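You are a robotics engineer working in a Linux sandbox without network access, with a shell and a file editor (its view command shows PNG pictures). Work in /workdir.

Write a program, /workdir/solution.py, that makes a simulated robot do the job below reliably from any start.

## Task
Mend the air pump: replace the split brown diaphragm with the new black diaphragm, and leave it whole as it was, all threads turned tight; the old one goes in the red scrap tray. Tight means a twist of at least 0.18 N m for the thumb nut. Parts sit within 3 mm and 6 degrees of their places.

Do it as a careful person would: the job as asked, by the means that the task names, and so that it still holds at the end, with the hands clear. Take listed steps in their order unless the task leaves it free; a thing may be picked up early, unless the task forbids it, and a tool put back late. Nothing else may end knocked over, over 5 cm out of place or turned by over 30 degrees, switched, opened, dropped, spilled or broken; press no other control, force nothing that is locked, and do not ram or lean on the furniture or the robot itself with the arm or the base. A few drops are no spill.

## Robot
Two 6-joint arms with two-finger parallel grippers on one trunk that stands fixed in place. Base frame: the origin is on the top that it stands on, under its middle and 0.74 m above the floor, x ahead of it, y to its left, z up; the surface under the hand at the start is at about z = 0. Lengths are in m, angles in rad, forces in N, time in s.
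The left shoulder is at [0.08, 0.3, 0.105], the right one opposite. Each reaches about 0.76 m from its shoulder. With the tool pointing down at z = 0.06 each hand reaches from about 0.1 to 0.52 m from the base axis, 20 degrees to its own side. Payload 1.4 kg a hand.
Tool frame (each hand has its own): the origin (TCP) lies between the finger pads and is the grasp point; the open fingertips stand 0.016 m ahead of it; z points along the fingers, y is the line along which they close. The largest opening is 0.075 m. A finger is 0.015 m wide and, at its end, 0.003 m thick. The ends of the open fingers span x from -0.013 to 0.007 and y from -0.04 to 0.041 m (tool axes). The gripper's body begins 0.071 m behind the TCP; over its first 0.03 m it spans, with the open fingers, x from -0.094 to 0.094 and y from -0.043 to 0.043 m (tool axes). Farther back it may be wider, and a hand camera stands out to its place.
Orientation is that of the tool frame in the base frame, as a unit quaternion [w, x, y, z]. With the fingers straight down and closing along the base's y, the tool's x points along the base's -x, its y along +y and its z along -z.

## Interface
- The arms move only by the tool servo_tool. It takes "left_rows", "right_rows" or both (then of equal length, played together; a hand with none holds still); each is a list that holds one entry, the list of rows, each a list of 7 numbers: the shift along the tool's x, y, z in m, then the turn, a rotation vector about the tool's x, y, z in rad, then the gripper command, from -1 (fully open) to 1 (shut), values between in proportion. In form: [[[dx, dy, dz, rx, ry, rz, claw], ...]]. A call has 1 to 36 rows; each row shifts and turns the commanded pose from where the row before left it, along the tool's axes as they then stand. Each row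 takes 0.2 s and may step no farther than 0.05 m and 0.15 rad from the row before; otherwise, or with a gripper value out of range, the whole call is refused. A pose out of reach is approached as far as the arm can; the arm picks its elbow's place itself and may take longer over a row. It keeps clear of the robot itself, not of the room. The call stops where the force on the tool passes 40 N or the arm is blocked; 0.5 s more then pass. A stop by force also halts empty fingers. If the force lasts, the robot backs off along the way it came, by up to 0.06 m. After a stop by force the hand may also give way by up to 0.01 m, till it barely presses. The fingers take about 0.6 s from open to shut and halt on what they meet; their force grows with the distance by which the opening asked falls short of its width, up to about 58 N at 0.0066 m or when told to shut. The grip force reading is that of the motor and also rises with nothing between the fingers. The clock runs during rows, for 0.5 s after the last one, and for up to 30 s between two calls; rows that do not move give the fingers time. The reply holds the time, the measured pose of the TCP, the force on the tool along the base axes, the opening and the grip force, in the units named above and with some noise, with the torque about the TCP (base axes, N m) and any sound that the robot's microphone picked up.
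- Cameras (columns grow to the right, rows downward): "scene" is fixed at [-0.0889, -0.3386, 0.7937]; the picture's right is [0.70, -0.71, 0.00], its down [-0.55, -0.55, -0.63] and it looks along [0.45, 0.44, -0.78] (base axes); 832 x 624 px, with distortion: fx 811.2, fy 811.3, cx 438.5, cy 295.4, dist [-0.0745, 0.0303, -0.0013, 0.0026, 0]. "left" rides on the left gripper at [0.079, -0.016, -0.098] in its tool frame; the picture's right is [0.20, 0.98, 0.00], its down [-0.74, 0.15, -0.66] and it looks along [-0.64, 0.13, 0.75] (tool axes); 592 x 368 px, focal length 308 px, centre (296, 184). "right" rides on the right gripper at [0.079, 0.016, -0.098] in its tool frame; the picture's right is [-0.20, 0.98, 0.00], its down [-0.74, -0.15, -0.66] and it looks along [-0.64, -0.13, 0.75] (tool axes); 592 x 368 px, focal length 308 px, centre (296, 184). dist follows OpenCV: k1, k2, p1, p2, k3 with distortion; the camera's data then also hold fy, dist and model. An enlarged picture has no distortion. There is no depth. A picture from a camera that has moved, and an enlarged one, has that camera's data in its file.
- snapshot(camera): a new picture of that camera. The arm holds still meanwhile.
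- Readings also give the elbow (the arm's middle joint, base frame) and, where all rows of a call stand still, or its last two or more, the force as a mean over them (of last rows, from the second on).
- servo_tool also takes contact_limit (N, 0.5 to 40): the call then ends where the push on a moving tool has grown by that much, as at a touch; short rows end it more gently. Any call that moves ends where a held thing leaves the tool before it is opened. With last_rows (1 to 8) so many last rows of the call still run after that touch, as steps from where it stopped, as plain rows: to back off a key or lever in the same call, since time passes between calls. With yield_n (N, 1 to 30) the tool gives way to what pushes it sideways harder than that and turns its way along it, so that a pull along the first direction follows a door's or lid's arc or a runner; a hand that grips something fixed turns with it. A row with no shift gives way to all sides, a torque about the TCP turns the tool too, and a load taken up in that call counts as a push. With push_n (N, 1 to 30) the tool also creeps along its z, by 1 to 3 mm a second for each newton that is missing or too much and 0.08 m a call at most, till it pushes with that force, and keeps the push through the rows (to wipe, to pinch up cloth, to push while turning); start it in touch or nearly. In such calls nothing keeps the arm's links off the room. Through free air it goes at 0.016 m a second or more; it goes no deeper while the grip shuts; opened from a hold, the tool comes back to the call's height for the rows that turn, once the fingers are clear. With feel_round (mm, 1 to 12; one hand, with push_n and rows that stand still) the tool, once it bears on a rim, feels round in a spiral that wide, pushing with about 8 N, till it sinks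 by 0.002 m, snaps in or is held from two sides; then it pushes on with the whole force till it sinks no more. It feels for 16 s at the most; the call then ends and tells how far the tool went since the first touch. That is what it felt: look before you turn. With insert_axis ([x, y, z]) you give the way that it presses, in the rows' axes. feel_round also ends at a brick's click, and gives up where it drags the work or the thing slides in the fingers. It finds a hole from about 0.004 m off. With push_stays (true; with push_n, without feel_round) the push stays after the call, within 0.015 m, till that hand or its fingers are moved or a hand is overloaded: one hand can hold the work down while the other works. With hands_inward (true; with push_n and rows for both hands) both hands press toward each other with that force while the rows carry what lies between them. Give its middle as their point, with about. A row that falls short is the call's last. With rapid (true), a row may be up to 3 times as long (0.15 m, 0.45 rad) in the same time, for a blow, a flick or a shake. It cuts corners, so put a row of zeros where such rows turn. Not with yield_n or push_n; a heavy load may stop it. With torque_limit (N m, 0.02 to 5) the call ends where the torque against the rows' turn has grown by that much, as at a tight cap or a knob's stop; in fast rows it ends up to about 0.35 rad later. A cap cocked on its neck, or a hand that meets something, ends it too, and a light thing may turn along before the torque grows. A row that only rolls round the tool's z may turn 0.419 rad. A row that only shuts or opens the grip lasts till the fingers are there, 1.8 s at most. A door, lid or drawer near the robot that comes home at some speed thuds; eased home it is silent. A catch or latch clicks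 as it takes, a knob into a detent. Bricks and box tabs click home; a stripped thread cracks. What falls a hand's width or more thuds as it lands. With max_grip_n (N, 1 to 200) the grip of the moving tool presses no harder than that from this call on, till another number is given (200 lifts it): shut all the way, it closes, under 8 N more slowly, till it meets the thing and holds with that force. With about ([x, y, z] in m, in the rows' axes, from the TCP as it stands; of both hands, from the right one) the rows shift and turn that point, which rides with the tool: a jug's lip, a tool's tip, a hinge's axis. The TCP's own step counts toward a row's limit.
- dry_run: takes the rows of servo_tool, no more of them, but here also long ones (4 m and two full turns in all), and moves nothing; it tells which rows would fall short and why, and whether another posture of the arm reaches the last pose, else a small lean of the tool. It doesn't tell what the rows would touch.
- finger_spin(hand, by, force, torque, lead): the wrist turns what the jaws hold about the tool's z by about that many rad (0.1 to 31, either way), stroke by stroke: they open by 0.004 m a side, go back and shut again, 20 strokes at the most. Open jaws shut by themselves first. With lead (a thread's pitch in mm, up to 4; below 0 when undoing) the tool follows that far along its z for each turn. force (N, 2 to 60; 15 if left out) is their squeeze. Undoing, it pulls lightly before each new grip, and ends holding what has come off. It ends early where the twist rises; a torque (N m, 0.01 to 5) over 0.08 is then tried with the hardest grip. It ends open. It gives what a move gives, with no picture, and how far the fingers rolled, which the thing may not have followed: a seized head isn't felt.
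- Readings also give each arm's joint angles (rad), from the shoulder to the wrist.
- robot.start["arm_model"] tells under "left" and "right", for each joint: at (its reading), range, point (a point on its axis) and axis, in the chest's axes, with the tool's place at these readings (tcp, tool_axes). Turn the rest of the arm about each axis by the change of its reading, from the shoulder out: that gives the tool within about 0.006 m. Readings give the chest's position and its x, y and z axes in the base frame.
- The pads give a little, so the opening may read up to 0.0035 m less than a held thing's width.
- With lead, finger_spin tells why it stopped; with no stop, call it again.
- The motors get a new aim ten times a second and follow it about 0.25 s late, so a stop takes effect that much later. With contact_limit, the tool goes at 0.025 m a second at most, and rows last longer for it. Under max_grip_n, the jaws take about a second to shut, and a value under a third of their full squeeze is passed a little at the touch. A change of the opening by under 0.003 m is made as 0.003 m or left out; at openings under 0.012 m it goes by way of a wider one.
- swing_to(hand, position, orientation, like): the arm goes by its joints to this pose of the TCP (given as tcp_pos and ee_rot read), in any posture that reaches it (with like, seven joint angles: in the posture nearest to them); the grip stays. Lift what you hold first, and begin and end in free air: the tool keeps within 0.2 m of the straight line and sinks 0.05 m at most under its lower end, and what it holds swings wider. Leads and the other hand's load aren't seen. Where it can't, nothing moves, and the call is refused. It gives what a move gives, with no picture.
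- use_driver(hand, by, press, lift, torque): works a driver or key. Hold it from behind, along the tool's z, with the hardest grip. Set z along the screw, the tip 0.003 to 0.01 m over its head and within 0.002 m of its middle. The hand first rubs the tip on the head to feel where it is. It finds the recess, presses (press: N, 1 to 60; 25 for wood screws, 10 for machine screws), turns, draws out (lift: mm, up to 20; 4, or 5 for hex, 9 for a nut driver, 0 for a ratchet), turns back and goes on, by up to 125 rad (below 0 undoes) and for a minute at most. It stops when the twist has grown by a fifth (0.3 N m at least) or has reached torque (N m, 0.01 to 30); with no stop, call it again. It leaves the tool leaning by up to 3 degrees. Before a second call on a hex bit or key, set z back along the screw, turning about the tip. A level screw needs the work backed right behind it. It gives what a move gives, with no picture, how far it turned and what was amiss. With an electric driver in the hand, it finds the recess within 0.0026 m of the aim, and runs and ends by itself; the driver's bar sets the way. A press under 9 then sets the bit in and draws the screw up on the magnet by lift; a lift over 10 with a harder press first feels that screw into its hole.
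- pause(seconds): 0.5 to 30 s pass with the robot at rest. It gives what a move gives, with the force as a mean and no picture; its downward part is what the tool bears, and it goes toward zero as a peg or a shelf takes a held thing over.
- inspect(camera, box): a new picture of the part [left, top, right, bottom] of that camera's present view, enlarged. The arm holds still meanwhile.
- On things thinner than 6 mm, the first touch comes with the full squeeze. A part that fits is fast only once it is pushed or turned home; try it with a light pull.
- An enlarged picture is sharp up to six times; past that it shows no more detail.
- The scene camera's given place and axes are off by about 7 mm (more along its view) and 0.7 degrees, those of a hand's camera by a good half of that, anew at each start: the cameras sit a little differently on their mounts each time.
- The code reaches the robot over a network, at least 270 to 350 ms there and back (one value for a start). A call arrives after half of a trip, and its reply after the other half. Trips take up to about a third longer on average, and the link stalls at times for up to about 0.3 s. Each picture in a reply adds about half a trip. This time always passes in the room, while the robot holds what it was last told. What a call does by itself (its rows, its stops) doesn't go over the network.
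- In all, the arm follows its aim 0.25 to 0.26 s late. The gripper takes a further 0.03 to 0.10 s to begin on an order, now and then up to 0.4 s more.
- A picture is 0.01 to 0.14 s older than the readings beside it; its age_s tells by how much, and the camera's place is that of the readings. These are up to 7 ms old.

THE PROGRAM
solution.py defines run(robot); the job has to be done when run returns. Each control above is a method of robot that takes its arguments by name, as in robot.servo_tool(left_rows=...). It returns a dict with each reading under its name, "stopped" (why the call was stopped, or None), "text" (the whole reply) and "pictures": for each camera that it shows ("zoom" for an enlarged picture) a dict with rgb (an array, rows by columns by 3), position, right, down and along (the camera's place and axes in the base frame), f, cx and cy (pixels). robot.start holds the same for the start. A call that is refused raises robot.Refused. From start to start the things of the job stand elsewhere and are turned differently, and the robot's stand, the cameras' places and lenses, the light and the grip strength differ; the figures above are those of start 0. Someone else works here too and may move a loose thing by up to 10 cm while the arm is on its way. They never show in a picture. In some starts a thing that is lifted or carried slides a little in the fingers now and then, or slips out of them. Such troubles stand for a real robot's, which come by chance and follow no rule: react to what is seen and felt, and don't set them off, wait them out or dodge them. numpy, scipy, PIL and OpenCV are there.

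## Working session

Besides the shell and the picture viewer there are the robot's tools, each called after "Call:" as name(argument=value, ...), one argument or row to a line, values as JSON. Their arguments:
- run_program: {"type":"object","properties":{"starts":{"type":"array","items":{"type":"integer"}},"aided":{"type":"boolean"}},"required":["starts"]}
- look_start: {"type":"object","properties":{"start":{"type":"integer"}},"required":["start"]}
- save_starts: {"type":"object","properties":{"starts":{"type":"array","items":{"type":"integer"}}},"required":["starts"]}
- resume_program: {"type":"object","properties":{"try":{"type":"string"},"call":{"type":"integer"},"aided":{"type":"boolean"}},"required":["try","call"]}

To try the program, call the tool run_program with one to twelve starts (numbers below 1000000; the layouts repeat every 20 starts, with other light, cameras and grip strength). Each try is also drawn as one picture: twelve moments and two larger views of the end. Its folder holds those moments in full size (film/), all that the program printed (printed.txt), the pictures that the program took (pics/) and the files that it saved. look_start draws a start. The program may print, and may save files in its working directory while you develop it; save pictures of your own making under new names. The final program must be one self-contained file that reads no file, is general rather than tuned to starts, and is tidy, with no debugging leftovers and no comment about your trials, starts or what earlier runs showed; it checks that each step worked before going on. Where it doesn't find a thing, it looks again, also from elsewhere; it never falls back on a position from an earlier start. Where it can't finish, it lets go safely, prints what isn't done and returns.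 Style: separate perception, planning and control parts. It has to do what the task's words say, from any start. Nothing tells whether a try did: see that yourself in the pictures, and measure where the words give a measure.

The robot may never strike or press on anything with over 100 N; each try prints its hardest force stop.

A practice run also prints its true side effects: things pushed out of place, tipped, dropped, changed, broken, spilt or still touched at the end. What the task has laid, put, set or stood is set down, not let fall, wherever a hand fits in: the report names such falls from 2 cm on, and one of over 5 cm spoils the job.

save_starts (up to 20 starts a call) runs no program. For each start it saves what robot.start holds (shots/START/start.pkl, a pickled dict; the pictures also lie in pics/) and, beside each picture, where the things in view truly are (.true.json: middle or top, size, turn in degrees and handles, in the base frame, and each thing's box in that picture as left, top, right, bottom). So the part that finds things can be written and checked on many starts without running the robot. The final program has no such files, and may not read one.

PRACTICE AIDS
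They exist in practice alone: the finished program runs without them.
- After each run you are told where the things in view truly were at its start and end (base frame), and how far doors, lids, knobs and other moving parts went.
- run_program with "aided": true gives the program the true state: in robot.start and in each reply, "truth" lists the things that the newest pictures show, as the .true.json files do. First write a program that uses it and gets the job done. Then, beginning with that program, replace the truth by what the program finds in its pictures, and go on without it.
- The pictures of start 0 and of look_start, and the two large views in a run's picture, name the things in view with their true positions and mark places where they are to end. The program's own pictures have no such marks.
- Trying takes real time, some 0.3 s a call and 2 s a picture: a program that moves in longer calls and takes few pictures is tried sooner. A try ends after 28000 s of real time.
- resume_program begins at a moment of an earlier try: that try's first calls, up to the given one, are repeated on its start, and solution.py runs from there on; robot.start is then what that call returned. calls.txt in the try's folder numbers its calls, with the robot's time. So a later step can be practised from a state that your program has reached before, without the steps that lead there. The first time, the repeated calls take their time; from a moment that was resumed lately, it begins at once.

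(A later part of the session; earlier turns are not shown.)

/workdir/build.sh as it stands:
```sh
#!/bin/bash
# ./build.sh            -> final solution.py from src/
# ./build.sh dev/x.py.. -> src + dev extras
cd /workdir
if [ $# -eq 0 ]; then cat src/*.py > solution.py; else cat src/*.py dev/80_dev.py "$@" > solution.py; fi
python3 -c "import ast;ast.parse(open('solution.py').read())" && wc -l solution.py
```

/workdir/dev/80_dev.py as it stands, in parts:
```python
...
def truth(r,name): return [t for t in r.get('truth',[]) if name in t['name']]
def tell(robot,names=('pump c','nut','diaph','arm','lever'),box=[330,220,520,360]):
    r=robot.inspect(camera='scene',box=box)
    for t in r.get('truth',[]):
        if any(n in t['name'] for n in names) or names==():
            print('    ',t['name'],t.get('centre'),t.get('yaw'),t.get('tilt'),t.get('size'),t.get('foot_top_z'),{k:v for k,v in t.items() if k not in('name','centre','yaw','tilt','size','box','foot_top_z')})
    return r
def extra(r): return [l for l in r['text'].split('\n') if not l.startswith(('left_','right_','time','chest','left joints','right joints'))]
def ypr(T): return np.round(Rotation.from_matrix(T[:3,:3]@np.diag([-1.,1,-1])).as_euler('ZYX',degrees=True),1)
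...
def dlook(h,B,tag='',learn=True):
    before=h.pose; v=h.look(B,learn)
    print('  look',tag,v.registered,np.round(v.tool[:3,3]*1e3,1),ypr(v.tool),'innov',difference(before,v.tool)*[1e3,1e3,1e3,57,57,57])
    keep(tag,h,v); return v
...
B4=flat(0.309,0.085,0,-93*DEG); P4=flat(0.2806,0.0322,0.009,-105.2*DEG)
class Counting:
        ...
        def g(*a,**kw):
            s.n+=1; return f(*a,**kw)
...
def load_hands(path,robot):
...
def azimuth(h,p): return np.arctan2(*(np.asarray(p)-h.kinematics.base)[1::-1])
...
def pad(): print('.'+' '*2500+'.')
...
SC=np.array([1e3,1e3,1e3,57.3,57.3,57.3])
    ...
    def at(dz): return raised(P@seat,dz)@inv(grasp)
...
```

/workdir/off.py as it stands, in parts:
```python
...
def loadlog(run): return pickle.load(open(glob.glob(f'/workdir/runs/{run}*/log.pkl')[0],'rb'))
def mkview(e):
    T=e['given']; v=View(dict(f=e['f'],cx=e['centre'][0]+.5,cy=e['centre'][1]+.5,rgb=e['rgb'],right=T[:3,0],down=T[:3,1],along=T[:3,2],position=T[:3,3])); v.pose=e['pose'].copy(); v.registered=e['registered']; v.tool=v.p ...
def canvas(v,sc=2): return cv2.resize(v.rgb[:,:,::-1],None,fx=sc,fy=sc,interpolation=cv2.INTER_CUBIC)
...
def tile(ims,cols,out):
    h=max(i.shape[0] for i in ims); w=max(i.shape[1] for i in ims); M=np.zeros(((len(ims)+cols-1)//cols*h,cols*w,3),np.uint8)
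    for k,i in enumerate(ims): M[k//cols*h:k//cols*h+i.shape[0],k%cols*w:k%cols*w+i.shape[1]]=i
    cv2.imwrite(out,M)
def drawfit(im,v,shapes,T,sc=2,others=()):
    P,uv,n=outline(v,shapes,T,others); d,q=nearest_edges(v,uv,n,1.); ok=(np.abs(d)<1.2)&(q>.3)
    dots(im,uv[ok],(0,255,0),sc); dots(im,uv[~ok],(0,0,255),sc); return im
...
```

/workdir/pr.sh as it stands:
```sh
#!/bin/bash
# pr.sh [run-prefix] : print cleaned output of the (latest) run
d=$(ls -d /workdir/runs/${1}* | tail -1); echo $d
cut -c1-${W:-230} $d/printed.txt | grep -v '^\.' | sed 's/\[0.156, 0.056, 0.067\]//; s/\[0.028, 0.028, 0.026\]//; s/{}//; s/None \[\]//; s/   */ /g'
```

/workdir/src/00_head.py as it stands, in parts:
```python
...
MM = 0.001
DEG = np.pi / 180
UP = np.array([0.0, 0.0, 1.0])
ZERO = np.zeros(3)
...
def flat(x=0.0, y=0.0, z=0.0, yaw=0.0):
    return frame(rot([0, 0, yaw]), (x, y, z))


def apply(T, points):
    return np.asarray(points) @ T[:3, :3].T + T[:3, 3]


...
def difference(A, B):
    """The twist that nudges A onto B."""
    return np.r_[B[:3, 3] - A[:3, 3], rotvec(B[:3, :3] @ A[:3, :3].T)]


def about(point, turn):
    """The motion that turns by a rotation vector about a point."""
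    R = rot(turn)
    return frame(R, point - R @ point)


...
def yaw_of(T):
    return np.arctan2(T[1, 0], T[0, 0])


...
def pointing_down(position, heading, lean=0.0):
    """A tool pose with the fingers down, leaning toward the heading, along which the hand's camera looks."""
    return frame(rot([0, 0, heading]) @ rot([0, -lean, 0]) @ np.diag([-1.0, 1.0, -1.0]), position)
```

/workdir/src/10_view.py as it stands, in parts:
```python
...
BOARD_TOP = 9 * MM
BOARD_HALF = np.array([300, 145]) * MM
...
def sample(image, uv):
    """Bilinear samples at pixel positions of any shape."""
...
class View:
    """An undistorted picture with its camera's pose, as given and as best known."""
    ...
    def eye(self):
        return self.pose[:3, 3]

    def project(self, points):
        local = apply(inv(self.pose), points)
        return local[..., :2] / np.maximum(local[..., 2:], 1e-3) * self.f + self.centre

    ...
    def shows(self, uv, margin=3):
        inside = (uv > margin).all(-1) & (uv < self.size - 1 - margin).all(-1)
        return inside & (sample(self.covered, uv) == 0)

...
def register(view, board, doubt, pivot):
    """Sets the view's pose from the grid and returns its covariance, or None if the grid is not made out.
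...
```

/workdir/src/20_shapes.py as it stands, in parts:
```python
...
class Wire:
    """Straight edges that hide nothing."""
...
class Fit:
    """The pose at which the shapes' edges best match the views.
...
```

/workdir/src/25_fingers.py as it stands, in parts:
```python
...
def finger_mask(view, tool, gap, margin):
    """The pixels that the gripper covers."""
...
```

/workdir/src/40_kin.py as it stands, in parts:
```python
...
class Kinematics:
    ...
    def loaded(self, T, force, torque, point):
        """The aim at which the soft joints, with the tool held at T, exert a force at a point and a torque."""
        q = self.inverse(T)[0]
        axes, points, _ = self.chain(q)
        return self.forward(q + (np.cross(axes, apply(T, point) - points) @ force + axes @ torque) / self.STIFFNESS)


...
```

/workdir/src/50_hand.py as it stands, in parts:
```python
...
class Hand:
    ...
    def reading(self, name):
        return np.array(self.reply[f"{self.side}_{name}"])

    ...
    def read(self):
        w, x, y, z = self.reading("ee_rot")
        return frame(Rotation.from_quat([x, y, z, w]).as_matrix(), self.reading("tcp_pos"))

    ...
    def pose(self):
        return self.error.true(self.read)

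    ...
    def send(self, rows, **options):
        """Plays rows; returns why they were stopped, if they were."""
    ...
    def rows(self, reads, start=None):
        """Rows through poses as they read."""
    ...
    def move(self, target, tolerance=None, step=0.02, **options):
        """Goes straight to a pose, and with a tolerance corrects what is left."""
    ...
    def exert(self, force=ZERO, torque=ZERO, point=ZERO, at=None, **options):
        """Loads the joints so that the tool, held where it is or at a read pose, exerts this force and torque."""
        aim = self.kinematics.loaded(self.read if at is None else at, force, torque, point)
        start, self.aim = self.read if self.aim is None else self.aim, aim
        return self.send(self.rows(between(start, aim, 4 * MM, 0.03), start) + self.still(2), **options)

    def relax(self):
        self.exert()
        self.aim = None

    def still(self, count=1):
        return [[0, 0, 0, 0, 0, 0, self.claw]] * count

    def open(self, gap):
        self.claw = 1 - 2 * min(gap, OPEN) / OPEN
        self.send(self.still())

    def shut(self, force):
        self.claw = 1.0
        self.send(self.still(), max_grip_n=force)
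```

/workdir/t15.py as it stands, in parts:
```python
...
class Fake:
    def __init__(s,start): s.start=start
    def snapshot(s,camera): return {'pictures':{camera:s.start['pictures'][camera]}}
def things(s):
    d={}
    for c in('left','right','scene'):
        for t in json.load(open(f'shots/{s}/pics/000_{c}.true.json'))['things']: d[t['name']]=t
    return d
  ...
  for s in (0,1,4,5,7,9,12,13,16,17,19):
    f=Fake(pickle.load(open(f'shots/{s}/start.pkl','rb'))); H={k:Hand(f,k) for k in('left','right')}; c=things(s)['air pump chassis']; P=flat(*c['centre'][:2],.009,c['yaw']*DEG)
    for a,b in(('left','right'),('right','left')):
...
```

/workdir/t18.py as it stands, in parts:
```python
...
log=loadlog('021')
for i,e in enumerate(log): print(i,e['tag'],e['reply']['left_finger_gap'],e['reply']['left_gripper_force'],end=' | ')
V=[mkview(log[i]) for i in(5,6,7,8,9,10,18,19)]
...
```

```bash
cd /workdir; cat > dev/e18.py <<'E'
def run(robot):
    robot,(L,R),more=load_hands('/workdir/runs/029_start4/k10.ck',robot); B=B4; P=more['P']; stud=apply(P,[.066,0,0]); hd=azimuth(L,stud)+95*DEG
    def state():
        r=robot.inspect(camera='scene',box=[330,220,520,360]); n,c=truth(r,'nut')[0],truth(r,'chassis')[0]
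        print('   M',L.reading('wrist_torque')[2],'tool',ypr(L.pose)[0],np.round(L.pose[:3,3]*1e3,1),'rel',(n['yaw']-c['yaw'])%360,c['yaw'],L.gap,extra(L.reply))
    def turn(steps,press):
        L.shut(58); at=L.read; L.exert(-press*UP,at=at); state(); a=0
        for s in steps:
            a+=s; aim=L.kinematics.loaded(about(at[:3,3],-UP*a*DEG)@at,-press*UP,ZERO,ZERO); L.send(L.rows([aim],L.aim)+L.still(2)); L.aim=aim; state()
        L.relax(); L.open(.04); L.move(pointing_down([*stud[:2],.0865],hd-30*DEG),tolerance=.001); print('regrip')
    turn([15,15,15,10,5,5,5,5,5,5,5,5,4,4],8)
    for i in range(4): turn([3,3,3,3,3,3],12)
    turn([-2]*6+[-4]*10,12)
    pad()
E
./build.sh dev/e18.py
```

```text
905 solution.py
```

Call:
resume_program(
  try="029_start4",
  call=575,
  aided=true,
)

```text
start 4: the program ran to its end; ended at 1140 s after 159 calls; force stops 0; side effects: none; picture: runs/033_start4/film.png
truly, at the start (base frame, m): air pump chassis middle [0.281, 0.032, 0.043], turned -105.0 degrees; air pump cover middle [0.281, 0.032, 0.049], turned -105.0 degrees; new black diaphragm middle [0.191, 0.235, 0.022], turned -74.0 degrees; thumb nut middle [0.298, 0.095, 0.075], turned -105.0 degrees; thumb nut middle [0.264, -0.032, 0.075], turned -105.0 degrees; scrap top [0.238, -0.127, 0.013], turned -93.0 degrees; grey project board middle [0.309, 0.085, 0.005], turned -93.0 degrees; red scrap tray middle [0.238, -0.127, 0.02], turned -93.0 degrees; air pump leaflet middle [0.583, 0.093, 0.133], turned -90.0 degrees; orange towel middle [0.389, 0.569, 0.022], its own corners [[0.479, 0.58, 0.003], [0.396, 0.669, 0.003], [0.305, 0.68, 0.022], [0.308, 0.441, 0.005]], 30% lying open; cream laundry basket middle [0.54, -0.635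, 0.045], turned 90.0 degrees; teal t-shirt middle [0.544, -0.658, 0.046], its own corners (two of the hem, then the upper outer ends) [[0.662, -0.655, 0.007], [0.533, -0.676, 0.005], [0.63, -0.528, 0.006], [0.622, -0.722, 0.005]], the middle of its top edge [0.428, -0.627, 0.007], 13% lying open
truly, at the end (base frame, m): air pump chassis middle [0.283, 0.031, 0.043], turned -107.0 degrees; air pump cover middle [0.282, 0.031, 0.049], turned -107.0 degrees; thumb nut middle [0.263, -0.032, 0.075], turned 102.0 degrees; thumb nut middle [0.332, 0.279, 0.017], turned 116.0 degrees; split brown diaphragm middle [0.242, -0.133, 0.026], turned -81.0 degrees; scrap top [0.238, -0.127, 0.013], turned -93.0 degrees; red scrap tray middle [0.238, -0.127, 0.02], turned -93.0 degrees; grey project board middle [0.309, 0.084, 0.005], turned -93.0 degrees; air pump leaflet middle [0.583, 0.093, 0.133], turned -90.0 degrees; folded teal t-shirt middle [0.146, -0.664, 0.009], turned -91.0 degrees; folded teal t-shirt middle [0.129, -0.669, 0.029], turned -89.0 degrees; cream laundry basket middle [0.54, -0.635, 0.045], turned 90.0 degrees; teal t-shirt middle [0.544, -0.658, 0.046], its own corners (two of the hem, then the upper outer ends) [[0.662, -0.655, 0.007], [0.533, -0.676, 0.005], [0.63, -0.528, 0.006], [0.622, -0.722, 0.005]], the middle of its top edge [0.428, -0.627, 0.007], 13% lying open
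                                                                                                                                                                                                                                                                                                                                                                                                                                                                                                                                                                                                                                                                                                                                                                                                                                                                                                                                                                                                                                                                                                                                                                                                                                                                                                                                                                                                                                                                                                                                                                                                                                                                                                                                                                                                                                                                                                                                                                                                                                                                                                                                                                                                                                                                                                                                                                                                                                                                                                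                                                                                                  .
```

```bash
cd /workdir; W=400 ./pr.sh
```

```text
/workdir/runs/033_start4
 M 0.0 tool 36.5 [262.6 -29.8 85.2] rel 277.0 -106.0 0.0242 []
 M 0.06 tool 22.1 [262.1 -29.9 85.3] rel 263.0 -106.0 0.0242 []
 M 0.04 tool 7.2 [261.4 -30.4 85. ] rel 248.0 -106.0 0.0242 []
 M 0.11 tool -8.0 [260.9 -30.6 85.1] rel 233.0 -106.0 0.0242 []
 M 0.03 tool -17.9 [261.1 -30.4 85.1] rel 223.0 -106.0 0.0242 []
 M 0.06 tool -22.5 [261. -30.3 85.1] rel 218.0 -106.0 0.0242 []
 M 0.07 tool -27.9 [261.1 -30.5 85. ] rel 213.0 -106.0 0.0242 []
 M 0.04 tool -32.7 [261. -30.5 85. ] rel 208.0 -106.0 0.0242 []
 M 0.08 tool -37.6 [261. -30.5 85. ] rel 203.0 -106.0 0.0242 []
 M 0.11 tool -42.1 [261.1 -30.6 84.9] rel 199.0 -106.0 0.0242 []
 M 0.14 tool -46.9 [260.9 -30.6 84.9] rel 194.0 -106.0 0.0242 []
 M 0.24 tool -51.3 [261. -30.6 85. ] rel 190.0 -106.0 0.0242 []
 M 0.24 tool -55.9 [260.9 -30.7 84.9] rel 186.0 -106.0 0.0242 []
 M 0.35 tool -59.7 [260.8 -30.6 84.8] rel 182.0 -106.0 0.0242 []
 M 0.33 tool -63.7 [260.8 -31.1 84.7] rel 180.0 -107.0 0.0245 []
regrip
 M -0.03 tool 6.6 [263.6 -30.4 85. ] rel 180.0 -107.0 0.0245 []
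 M 0.14 tool 5.1 [263.4 -30.6 84.8] rel 180.0 -107.0 0.0245 []
 M 0.11 tool 2.0 [263. -30.9 84.9] rel 180.0 -107.0 0.0245 []
 M 0.24 tool -0.4 [263. -31.2 84.6] rel 180.0 -107.0 0.0242 []
 M 0.21 tool -2.6 [263.2 -31.2 84.7] rel 180.0 -107.0 0.0242 []
 M 0.41 tool -4.9 [263.1 -31.4 84.7] rel 179.0 -107.0 0.0242 []
 M 0.47 tool -7.4 [263. -31.5 84.6] rel 177.0 -107.0 0.0242 []
regrip
 M -0.05 tool 6.4 [263.3 -30.4 86.7] rel 176.0 -107.0 0.0248 []
 M 0.21 tool 5.2 [262.9 -30.9 86.8] rel 176.0 -107.0 0.0248 []
 M 0.12 tool 1.9 [262.7 -31.2 86.5] rel 176.0 -107.0 0.0245 []
 M 0.11 tool -1.3 [262.8 -31.4 86.2] rel 176.0 -107.0 0.0245 []
 M 0.2 tool -3.6 [262.8 -31.6 86.1] rel 176.0 -107.0 0.0242 []
 M 0.27 tool -6.2 [262.7 -31.5 85.8] rel 176.0 -107.0 0.0242 []
 M 0.42 tool -8.2 [262.8 -31.6 85.7] rel 176.0 -107.0 0.0242 []
regrip
 M -0.04 tool 6.6 [263.8 -30.2 86.1] rel 176.0 -107.0 0.0248 []
 M 0.17 tool 5.3 [263.3 -30.8 85.8] rel 175.0 -107.0 0.0248 []
 M 0.18 tool 2.0 [262.9 -31.2 85.6] rel 175.0 -107.0 0.0245 []
 M 0.18 tool -1.0 [262.9 -31.5 85.5] rel 175.0 -107.0 0.0245 []
 M 0.2 tool -3.9 [262.8 -31.6 85.2] rel 175.0 -107.0 0.0242 []
 M 0.17 tool -6.2 [263. -31.6 85.1] rel 175.0 -107.0 0.0242 []
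 M 0.35 tool -8.3 [263. -31.8 85. ] rel 175.0 -107.0 0.0242 []
regrip
 M 0.03 tool 6.6 [262.9 -30.6 83.9] rel 175.0 -107.0 0.0248 []
 M 0.21 tool 5.2 [262.3 -30.8 83.7] rel 175.0 -107.0 0.0248 []
 M 0.21 tool 2.1 [262.4 -30.9 83.5] rel 175.0 -107.0 0.0248 []
 M 0.19 tool -0.9 [262.2 -31.3 83.2] rel 175.0 -107.0 0.0245 []
 M 0.18 tool -3.5 [262. -31.3 83.1] rel 175.0 -107.0 0.0245 []
 M 0.27 tool -5.7 [262. -31.4 83.2] rel 175.0 -108.0 0.0242 []
 M 0.31 tool -8.3 [262.3 -31.6 83.2] rel 175.0 -108.0 0.0242 []
regrip
 M 0.06 tool 6.7 [262.7 -30.3 85.7] rel 175.0 -108.0 0.0248 []
 M -0.2 tool 7.2 [263. -30.2 85.7] rel 175.0 -108.0 0.0248 []
 M -0.21 tool 8.7 [263.2 -30.1 85.6] rel 176.0 -108.0 0.0248 []
 M -0.24 tool 10.6 [263.2 -30. 85.4] rel 176.0 -108.0 0.0248 []
 M -0.22 tool 12.9 [263.3 -29.9 85. ] rel 175.0 -107.0 0.0248 []
 M -0.19 tool 15.0 [263.2 -29.8 84.7] rel 175.0 -107.0 0.0248 []
 M -0.13 tool 17.6 [263.3 -29.9 84.6] rel 176.0 -107.0 0.0245 []
 M -0.16 tool 21.4 [263.6 -29.7 84.5] rel 176.0 -107.0 0.0242 []
 M -0.27 tool 24.7 [264. -29.3 84.4] rel 176.0 -107.0 0.0242 []
 M -0.3 tool 28.2 [264.1 -29.2 84.3] rel 178.0 -107.0 0.0242 []
 M -0.24 tool 32.7 [264. -29. 84.3] rel 183.0 -107.0 0.0242 []
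 M -0.2 tool 36.9 [264.1 -28.9 84. ] rel 187.0 -107.0 0.0242 []
 M -0.13 tool 41.2 [264.2 -28.9 83.9] rel 191.0 -107.0 0.0242 []
 M -0.11 tool 45.5 [264.1 -28.8 83.8] rel 195.0 -107.0 0.0242 []
 M -0.01 tool 50.2 [263.9 -28.7 83.9] rel 200.0 -107.0 0.0242 []
 M -0.03 tool 54.2 [263.2 -28.9 83.9] rel 204.0 -107.0 0.0242 []
 M -0.05 tool 58.3 [263.4 -28.5 83.8] rel 208.0 -107.0 0.0242 []
regrip
```

```bash
cd /workdir
cat > t25.py <<'E'
__name__='x'
exec(open('t15.py').read())
ims=[]
for s in range(20):
    d=things(s); st=pickle.load(open(f'shots/{s}/start.pkl','rb')); v=View(st['pictures']['scene'])
    n=d.get('new black diaphragm'); b=d['grey project board']; c=d['air pump chassis']; t=d.get('red scrap tray'); lf=d.get('air pump leaflet')
    B=flat(*b['centre'][:2],0,b['yaw']*DEG); loc=lambda t: np.round(apply(inv(B),t['centre'])[:2],2) if t else None
    print(s,'board',b['centre'][:2],b['yaw'],'pump',c['centre'][:2],c['yaw'],'new',n and (n['centre'],n['tilt'],n['yaw'],n['foot_top_z']),'tray',t and t['centre'][:2],'leaf',lf and round(lf['centre'][0]-.0965-b['centre'][0]-.145,3),'cam',np.round(v.eye,2))
    if n:
        uv=v.project(n['centre']).astype(int); im=cv2.copyMakeBorder(v.rgb[:,:,::-1],40,40,40,40,0)[uv[1]+10:uv[1]+70,uv[0]+10:uv[0]+70]; ims.append(cv2.resize(im,None,fx=3,fy=3,interpolation=cv2.INTER_CUBIC)); cv2.putText(ims[-1],str(s),(3,15),0,.5,(0,255,255))
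tile(ims,7,'v/new.png')
ims=[]
for s in range(20):
    st=pickle.load(open(f'shots/{s}/start.pkl','rb')); im=cv2.resize(st['pictures']['scene']['rgb'][:,:,::-1],None,fx=.45,fy=.45,interpolation=cv2.INTER_AREA); cv2.putText(im,str(s),(3,15),0,.5,(0,255,255)); ims.append(im)
tile(ims,5,'v/all.png')
E
python3 t25.py
```

```text
0 board [0.358, 0.032] -92.0 pump [0.308, 0.07] -110.0 new ([0.266, 0.217, 0.022], 0, -105.0, [0.009, 0.035]) tray [0.29, -0.181] leaf 0.039 cam [-0.09 -0.34  0.79]
1 board [0.32, 0.081] -89.0 pump [0.298, 0.072] -58.0 new ([0.214, 0.23, 0.022], 0, -55.0, [0.009, 0.035]) tray [0.248, -0.079] leaf 0.031 cam [-0.14 -0.76  0.94]
2 board [0.31, 0.101] -88.0 pump [0.35, 0.086] -98.0 new ([0.257, 0.3, 0.022], 0, -3.0, [0.009, 0.035]) tray [0.258, -0.116] leaf 0.036 cam [-0.07 -0.49  0.74]
3 board [0.32, 0.1] -90.0 pump [0.277, 0.054] -70.0 new ([0.218, 0.329, 0.022], 0, 43.0, [0.009, 0.035]) tray [0.26, -0.115] leaf 0.023 cam [-0.24 -0.59  1.04]
4 board [0.309, 0.085] -93.0 pump [0.281, 0.032] -105.0 new ([0.191, 0.235, 0.022], 0, -74.0, [0.009, 0.035]) tray [0.238, -0.127] leaf 0.032 cam [0.08 0.02 1.  ]
5 board [0.32, 0.1] -90.0 pump [0.351, 0.107] -33.0 new ([0.163, 0.25, 0.018], 26, 80.0, [-0.001, 0.036]) tray [0.26, -0.115] leaf 0.022 cam [-0.29 -0.72  0.92]
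6 board [0.361, 0.041] -91.0 pump [0.356, 0.062] -89.0 new ([0.209, 0.207, 0.018], 30, 157.0, [-0.002, 0.038]) tray None leaf 0.043 cam [ 0.01 -0.51  0.7 ]
7 board [0.371, 0.024] -91.0 pump [0.384, 0.034] -84.0 new ([0.254, 0.218, 0.022], 0, -142.0, [0.009, 0.035]) tray [0.298, -0.133] leaf 0.026 cam [ 0.01 -0.53  0.78]
8 board [0.355, 0.042] -95.0 pump [0.382, 0.085] -83.0 new ([0.316, 0.249, 0.022], 0, 62.0, [0.009, 0.035]) tray [0.249, -0.103] leaf 0.045 cam [-0.25 -0.61  1.04]
9 board [0.365, -0.032] -89.0 pump [0.386, 0.132] -109.0 new ([0.278, 0.131, 0.022], 0, -99.0, [0.009, 0.035]) tray [0.305, -0.188] leaf 0.027 cam [0.04 0.05 0.98]
10 board [0.366, 0.053] -88.0 pump [0.281, 0.063] -94.0 new ([0.365, 0.276, 0.022], 0, -116.0, [0.009, 0.035]) tray [0.312, -0.163] leaf 0.034 cam [-0.12 -0.38  0.74]
11 board [0.37, -0.115] -89.0 pump [0.327, -0.166] -62.0 new ([0.19, 0.05, 0.01], 131, 97.0, [-0.012, 0.031]) tray [0.315, -0.331] leaf 0.03 cam [-0.01  0.4   0.82]
12 board [0.354, -0.224] -91.0 pump [0.357, -0.276] -61.0 new None tray [0.291, -0.438] leaf 0.037 cam [-0.02 -0.74  0.72]
13 board [0.31, 0.101] -93.0 pump [0.232, 0.058] -112.0 new ([0.144, 0.306, 0.01], 131, -122.0, [-0.014, 0.033]) tray [0.239, -0.111] leaf 0.033 cam [-0.21 -0.46  0.69]
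14 board [0.308, 0.1] -89.0 pump [0.281, 0.095] -94.0 new ([0.197, 0.262, 0.022], 0, 57.0, [0.009, 0.035]) tray [0.25, -0.115] leaf 0.032 cam [0.09 0.02 1.02]
15 board [0.32, 0.1] -90.0 pump [0.284, 0.029] -108.0 new ([0.274, 0.278, 0.022], 0, -151.0, [0.009, 0.035]) tray [0.26, -0.115] leaf 0.015 cam [-0.1  -0.42  0.76]
16 board [0.305, 0.074] -91.0 pump [0.303, 0.057] -136.0 new ([0.237, 0.281, 0.022], 0, 68.0, [0.009, 0.035]) tray [0.243, -0.14] leaf 0.033 cam [-0.08 -0.34  0.83]
17 board [0.32, -0.159] -88.0 pump [0.312, -0.188] -67.0 new ([0.197, 0.061, 0.022], 0, -8.0, [0.009, 0.035]) tray [0.266, -0.376] leaf 0.023 cam [-0.04  0.37  0.86]
18 board [0.37, 0.051] -90.0 pump [0.367, 0.12] -91.0 new ([0.292, 0.271, 0.022], 0, -94.0, [0.009, 0.035]) tray [0.257, -0.089] leaf 0.027 cam [-0.16 -0.64  1.02]
19 board [0.313, -0.199] -88.0 pump [0.314, -0.209] -32.0 new ([0.25, 0.045, 0.022], 0, 38.0, [0.009, 0.035]) tray [0.261, -0.416] leaf 0.028 cam [-0.06 -0.03  1.  ]
```

View /workdir/v/all.png

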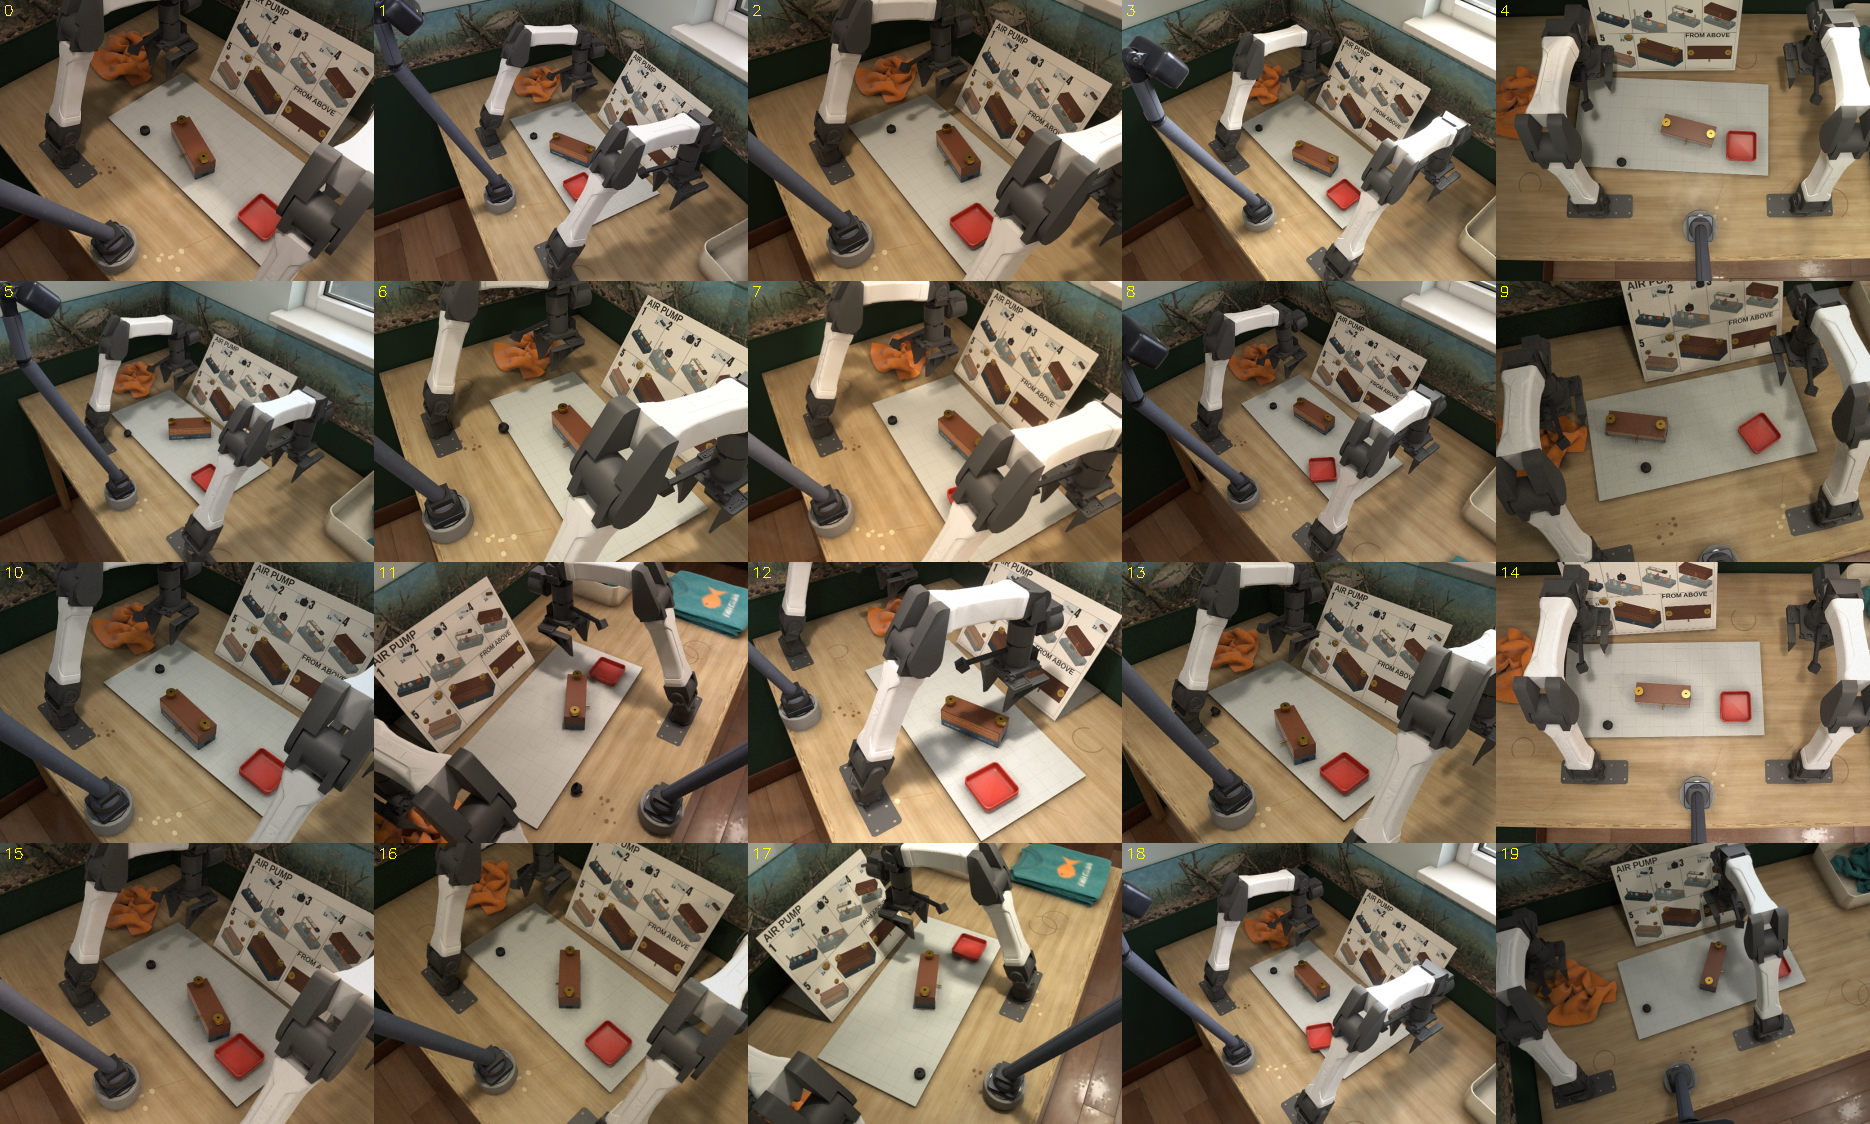

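View /workdir/v/new.png

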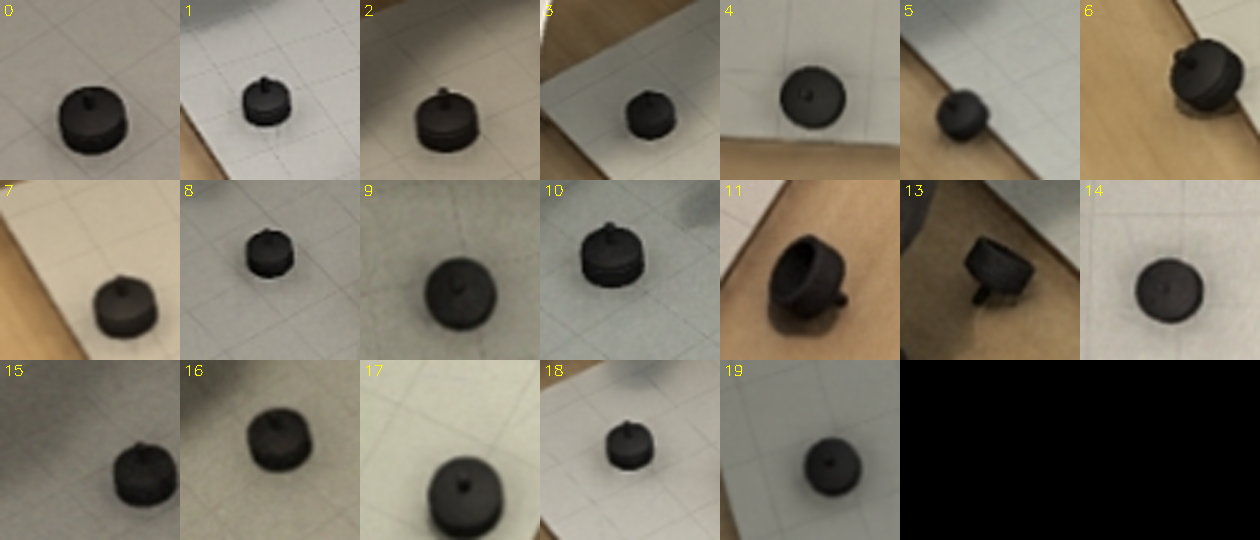

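```bash
cd /workdir
cat > src/22_board.py <<'E'


# ======================================================================================
# Perception: the board
# ======================================================================================

BOARD_CORNERS = np.c_[np.array([(-1, -1), (1, -1), (1, 1), (-1, 1)]) * BOARD_HALF, np.full(4, BOARD_TOP)]
BOARD_RIM = [Wire(list(zip(BOARD_CORNERS, np.roll(BOARD_CORNERS, 1, 0))))]


def find_board(view):
    """The board's pose in a picture from afar, as the greyer rectangle on the table, and how well its rim shows."""
    cell, gap, best = 4 * MM, 2, (-np.inf, None)
    colour = cv2.GaussianBlur(view.rgb.astype(np.float32), (0, 0), 1.5) + 10
    greyness = np.log(colour[..., 2] / colour[..., 0])
    x, y = np.meshgrid(np.arange(-0.8, 0.8, cell), np.arange(-0.4, 0.4, cell), indexing="ij")
    half = np.round(BOARD_HALF / cell).astype(int)
    for yaw in np.arange(-115, -64, 1.5) * DEG:
        plane = flat(0.33, 0, BOARD_TOP, yaw)
        uv = view.project(apply(plane, np.dstack([x, y, 0 * x])))
        top, score = np.where(view.shows(uv), sample(greyness, uv), np.nan), 0
        for axis, side in product((0, 1), (-1, 1)):
            rise = np.clip(np.nan_to_num(np.roll(top, side * gap, axis) - np.roll(top, -side * gap, axis)), -0.1, 0.3)
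            line = np.ones((1, 2 * half[1]) if axis == 0 else (2 * half[0], 1))
            score += np.roll(cv2.filter2D(rise, -1, line, borderType=cv2.BORDER_CONSTANT), -side * half[axis], axis)
        peak = np.unravel_index(score.argmax(), score.shape)
        best = max(best, (score[peak], plane @ flat(x[peak], y[peak], -BOARD_TOP)), key=lambda result: result[0])
    spread = [10 * MM] * 3 + [0.012, 0.012, 0.03]
    fit = Fit([view], BOARD_RIM, best[1], spread, reaches=(8, 6, 4, 3, 2, 1.5, 1, 1))
    return fit.pose, fit.support
E
cat > t26.py <<'E'
__name__='x'
exec(open('t15.py').read())
ims=[]
for s in range(20):
    d=things(s); st=pickle.load(open(f'shots/{s}/start.pkl','rb')); v=View(st['pictures']['scene'])
    b=d['grey project board']; B=flat(*b['centre'][:2],0,b['yaw']*DEG); t=time.time()
    T,sup=find_board(v); dt=time.time()-t
    F=flat(*T[:2,3],0,yaw_of(T)); v.pose=F@inv(T)@v.pose; before=v.pose.copy()
    cov=register(v,F,np.diag([6*MM]*3+[.008]*3)**2,inv(v.pose)@F[:,3]@np.eye(4)[:,:3])
    print(s,difference(B,T)*SC,round(sup,2),round(dt,2),cov is not None, difference(F,before@inv(v.pose)@F)*SC)
    im=drawfit(canvas(v,1),v,BOARD_RIM,F,1); ims.append(cv2.resize(im,None,fx=.45,fy=.45,interpolation=cv2.INTER_AREA))
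tile(ims,5,'v/all.png')
E
python3 t26.py
```

```text
0 [-4.84 -3.07 -8.26  0.11  0.6  -0.33] 0.76 0.47 True [ 1.57  2.45 -2.5  -0.1  -0.07 -0.06]
1 [-2.59  2.76  0.31 -0.44 -0.24  0.1 ] 0.75 0.43 True [ 0.44  0.81 -0.79  0.04  0.01  0.01]
2 [ -7.52 -13.97   2.3    0.08   0.09   0.4 ] 0.72 0.44 True [ 1.5   5.3  -2.76 -0.3  -0.2  -0.12]
3 [ -0.13 -14.55  -0.83  -0.28  -0.    -0.3 ] 0.76 0.45 True [ 0.89  0.67 -1.44  0.08  0.1   0.01]
4 [-3.23 -0.47  0.27  0.24  0.23 -0.62] 0.82 0.45 True [-0.17  0.05 -0.3   0.09  0.19  0.01]
5 [-23.83  -0.47  -2.81   0.33   1.08   0.06] 0.75 0.44 True [ 1.1   1.   -1.24 -0.    0.08 -0.01]
6 [11.18  0.12  9.18  0.09 -1.02 -0.58] 0.71 0.45 True [ 0.29  0.13 -0.1   0.01  0.02  0.  ]
7 [  5.44 -18.48   0.96  -0.83  -0.58  -0.56] 0.78 0.46 True [ 0.61  0.66 -1.13  0.07  0.06  0.03]
8 [ 1.87  6.11 11.11  0.8  -0.28 -0.13] 0.8 0.46 True [ 0.39  0.19 -0.5   0.04  0.07  0.02]
9 [-7.7  -0.57  9.29  0.18  0.18  0.57] 0.96 0.47 True [ 0.16 -0.25 -0.25  0.02  0.21  0.01]
10 [ 1.2  21.63  1.68 -0.02 -0.3  -0.84] 0.75 0.48 True [ -3.27 -10.01   6.02   0.59   0.83   0.33]
11 [-2.79  1.57 -5.82  0.02  0.09  0.24] 0.77 0.46 True [ 0.46 -0.77 -0.73 -0.13  0.09 -0.06]
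12 [-2.84 -1.76  2.02 -0.04 -0.32  0.04] 0.7 0.46 True [ 0.28  0.36 -0.32  0.08  0.1   0.05]
13 [-6.45 -3.99 -1.5  -0.13  0.42 -0.99] 0.76 0.46 True [ 4.35  3.16 -3.93  0.28  0.19  0.5 ]
14 [ -7.77   4.78 -10.65   0.23   0.29  -0.8 ] 0.82 0.45 True [-0.01 -0.09  0.15  0.02  0.24 -0.  ]
15 [ 12.73 -17.34  -1.63  -0.88  -0.42  -0.81] 0.8 0.45 True [ 0.73  0.36 -0.63 -0.01 -0.05 -0.01]
16 [ 7.49  4.95  3.44  0.58 -0.37  0.06] 0.86 0.45 True [ 0.59  0.26 -1.1   0.1   0.11  0.04]
17 [-10.99   6.9   -7.08   0.17   0.11  -0.84] 0.91 0.45 True [ 0.63 -1.03 -1.26 -0.12  0.03 -0.04]
18 [ 1.5   6.32  4.93  0.   -0.37  0.01] 0.74 0.44 True [ 0.21  0.09 -0.59  0.09  0.09  0.03]
19 [-3.48 -5.72 -5.2  -0.32  0.41  0.8 ] 0.77 0.44 True [ 0.6  -0.15 -1.57 -0.1   0.12 -0.01]
```

```bash
cd /workdir; cat > t27.py <<'E'
__name__='x'
exec(open('t15.py').read())
def scene(s):
    d=things(s); st=pickle.load(open(f'shots/{s}/start.pkl','rb')); v=View(st['pictures']['scene'])
    b=d['grey project board']; B=flat(*b['centre'][:2],0,b['yaw']*DEG)
    T,sup=find_board(v); v.pose=B@inv(T)@v.pose
    register(v,B,np.diag([6*MM]*3+[.008]*3)**2,(inv(v.pose)@B[:,3])[:3]); return v,B,d
def feats(v,B):
    c=np.log(cv2.GaussianBlur(v.rgb.astype(np.float32),(0,0),.7)+6); f=np.dstack([c.mean(2),c[...,0]-c[...,1],c[...,2]-c[...,1]])
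    P=apply(B,[[x,y,.009] for x in np.arange(-.29,.3,.01) for y in np.arange(-.14,.145,.01)]); uv=v.project(P); g=sample(f,uv[v.shows(uv)])
    ref=np.median(g,0); g=g[norm(g[:,1:]-ref[1:],axis=1)<.08]; ref=np.r_[np.percentile(g[:,0],60),np.median(g[:,1:],0)]
    return f-ref.astype(np.float32),ref
if 1:
  import matplotlib; matplotlib.use('Agg'); import matplotlib.pyplot as plt
  data={}
  def add(k,f,v,T,P):
    uv=v.project(apply(T,np.array(P)*MM)); data.setdefault(k,[]).append(sample(f,uv[v.shows(uv)]))
  ring=lambda r,z:[(r*np.cos(a),r*np.sin(a),z) for a in np.arange(0,6.28,.6)]
  for s in range(20):
    if s in(1,5,6,7,12,18,19): continue
    v,B,d=scene(s); f,ref=feats(v,B); print(s,np.exp(ref[0]),ref[1:])
    c=d['air pump chassis']; P=flat(*c['centre'][:2],.009,c['yaw']*DEG); side=-1 if apply(inv(P),v.eye)[1]<0 else 1
    add('cover top',f,v,P,[(x,y,58) for x in range(-40,41,20) for y in(-15,15)])
    if abs(apply(inv(P),v.eye)[1])>.25:
        add('cover side',f,v,P,[(x,28*side,40) for x in range(-60,61,20)]); add('chassis side',f,v,P,[(x,28*side,10) for x in range(-60,61,20)])
    add('nut',f,v,P@flat(.066),ring(8,74)); add('nut',f,v,P@flat(-.066),ring(8,74))
    n=d['new black diaphragm']
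    if n['tilt']==0: add('new',f,v,flat(*n['centre'][:2],.009),ring(8,12))
    add('tray',f,v,flat(*d['red scrap tray']['centre'][:2],.009),ring(15,4))
    add('wood',f,v,B,[(x,-190,0) for x in range(-100,101,20)])
    add('board',f,v,B,[(x,120,9) for x in range(-280,200,20)])
  for run,i0 in(('012',0),('013',0),('023',0)):
    for e in loadlog(run):
      if e['tag'].endswith('z') or not e['registered']: continue
      v=mkview(e); v.covered=finger_mask(v,v.tool,e['reply']['left_finger_gap'],3); f,ref=feats(v,B4); P=flat(.281,.032,.009,-105.5*DEG); t=e['tag']
      if t.startswith('open'): add('chassis top',f,v,P,[(x,y,22) for x in (-50,-30,5) for y in(-22,22)]); add('magnet',f,v,P,[(x,y,44) for x in (32,42) for y in(-4,4)]); add('bar',f,v,P,[(x,0,48) for x in (5,15,-28)])
      if t.startswith('old'): add('old',f,v,P@flat(-.012),ring(8,34))
      if t.startswith('new on'): add('new hand',f,v,P@flat(-.012),ring(8,34))
  fig,ax=plt.subplots(1,2,figsize=(16,8))
  for k,x in data.items():
    x=np.vstack(x); print(k,len(x),np.percentile(x,[5,50,95],axis=0).T.round(2).tolist()); ax[0].plot(x[:,1],x[:,2],'.' if len(ax[0].lines)<10 else 'x',label=k); ax[1].plot(x[:,1]-x[:,2],x[:,0],'.' if len(ax[1].lines)<10 else 'x')
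  ax[0].legend(); plt.tight_layout(); plt.savefig('v/col.png',dpi=80)
E
python3 t27.py 2>&1 | tail -32
```

```text
Traceback (most recent call last):
  File "/workdir/t27.py", line 14, in <module>
    import matplotlib; matplotlib.use('Agg'); import matplotlib.pyplot as plt
    ^^^^^^^^^^^^^^^^^
ModuleNotFoundError: No module named 'matplotlib'
```

```bash
cd /workdir; python3 - <<'E'
s=open('t27.py').read()
s=s.replace("  import matplotlib; matplotlib.use('Agg'); import matplotlib.pyplot as plt\n","")
s=s[:s.index("  fig,ax")]+"""  for k,x in data.items():
    x=np.vstack(x); print(f'{k:13s}',len(x),np.percentile(x.astype(float),[5,50,95],axis=0).T.round(2).tolist())
"""
open('t27.py','w').write(s)
E
python3 t27.py 2>&1 | tail -32; python3 - <<'E'
exec(open('/workdir/off.py').read())
l=loadlog('012'); a=[e for e in l if e['tag'].startswith('open')]; m=loadlog('013'); b=[e for e in m if e['tag'].startswith('old')]
print([e['tag'] for e in a+b])
tile([e['rgb'][:,:,::-1] for e in (a[:4]+b[:2])],3,'/workdir/v/a.png')
E
```

```text
0 155.11993 [ 0.06 -0.09]
2 160.543 [ 0.07 -0.13]
3 166.21144 [ 0.05 -0.11]
4 163.03767 [ 0.02 -0.09]
8 152.49373 [ 0.03 -0.08]
9 146.27382 [ 0.02 -0.12]
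10 159.69116 [-0.01 -0.06]
11 171.50221 [ 0.07 -0.09]
13 166.56125 [ 0.02 -0.09]
14 191.59741 [ 0.04 -0.07]
15 131.95093 [ 0.05 -0.1 ]
16 153.61333 [ 0.04 -0.14]
17 190.72917 [ 0.02 -0.12]
cover top     130 [[-0.91, -0.77, -0.44], [0.26, 0.44, 0.48], [-0.33, -0.26, -0.11]]
nut           286 [[-1.31, -0.86, 0.12], [0.06, 0.24, 0.26], [-0.96, -0.83, -0.55]]
new           121 [[-1.85, -1.39, -1.17], [-0.02, 0.02, 0.05], [-0.0, 0.03, 0.07]]
tray          143 [[-0.88, -0.53, -0.19], [0.49, 0.92, 1.05], [-0.13, -0.07, -0.03]]
wood          143 [[-0.26, -0.18, -0.0], [0.12, 0.15, 0.18], [-0.28, -0.24, -0.17]]
board         312 [[-0.78, -0.05, 0.02], [-0.01, 0.0, 0.01], [-0.03, -0.0, 0.01]]
cover side    35 [[-0.69, -0.59, -0.46], [0.25, 0.32, 0.4], [-0.32, -0.22, -0.15]]
chassis side  35 [[-1.11, -0.75, -0.5], [-0.17, -0.07, 0.08], [-0.24, 0.05, 0.13]]
chassis top   18 [[-1.47, -0.81, -0.38], [-0.27, -0.2, -0.14], [0.13, 0.17, 0.19]]
magnet        10 [[-1.66, -0.82, -0.3], [-0.0, 0.0, 0.02], [0.05, 0.07, 0.08]]
bar           11 [[-0.54, 0.36, 0.42], [0.0, 0.02, 0.03], [-0.08, -0.0, 0.04]]
old           44 [[-1.59, -1.23, -0.35], [0.26, 0.27, 0.3], [-0.45, -0.38, -0.33]]
new hand      11 [[-2.43, -2.18, -1.87], [-0.03, 0.0, 0.02], [-0.07, -0.02, 0.0]]
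['open-105', 'open-105z', 'open-15', 'open-15z', 'open45', 'open45z', 'open-160', 'open-160z', 'old-15', 'old-15z', 'old-105', 'old-105z', 'old-60', 'old-60z', 'old60', 'old60z']
```

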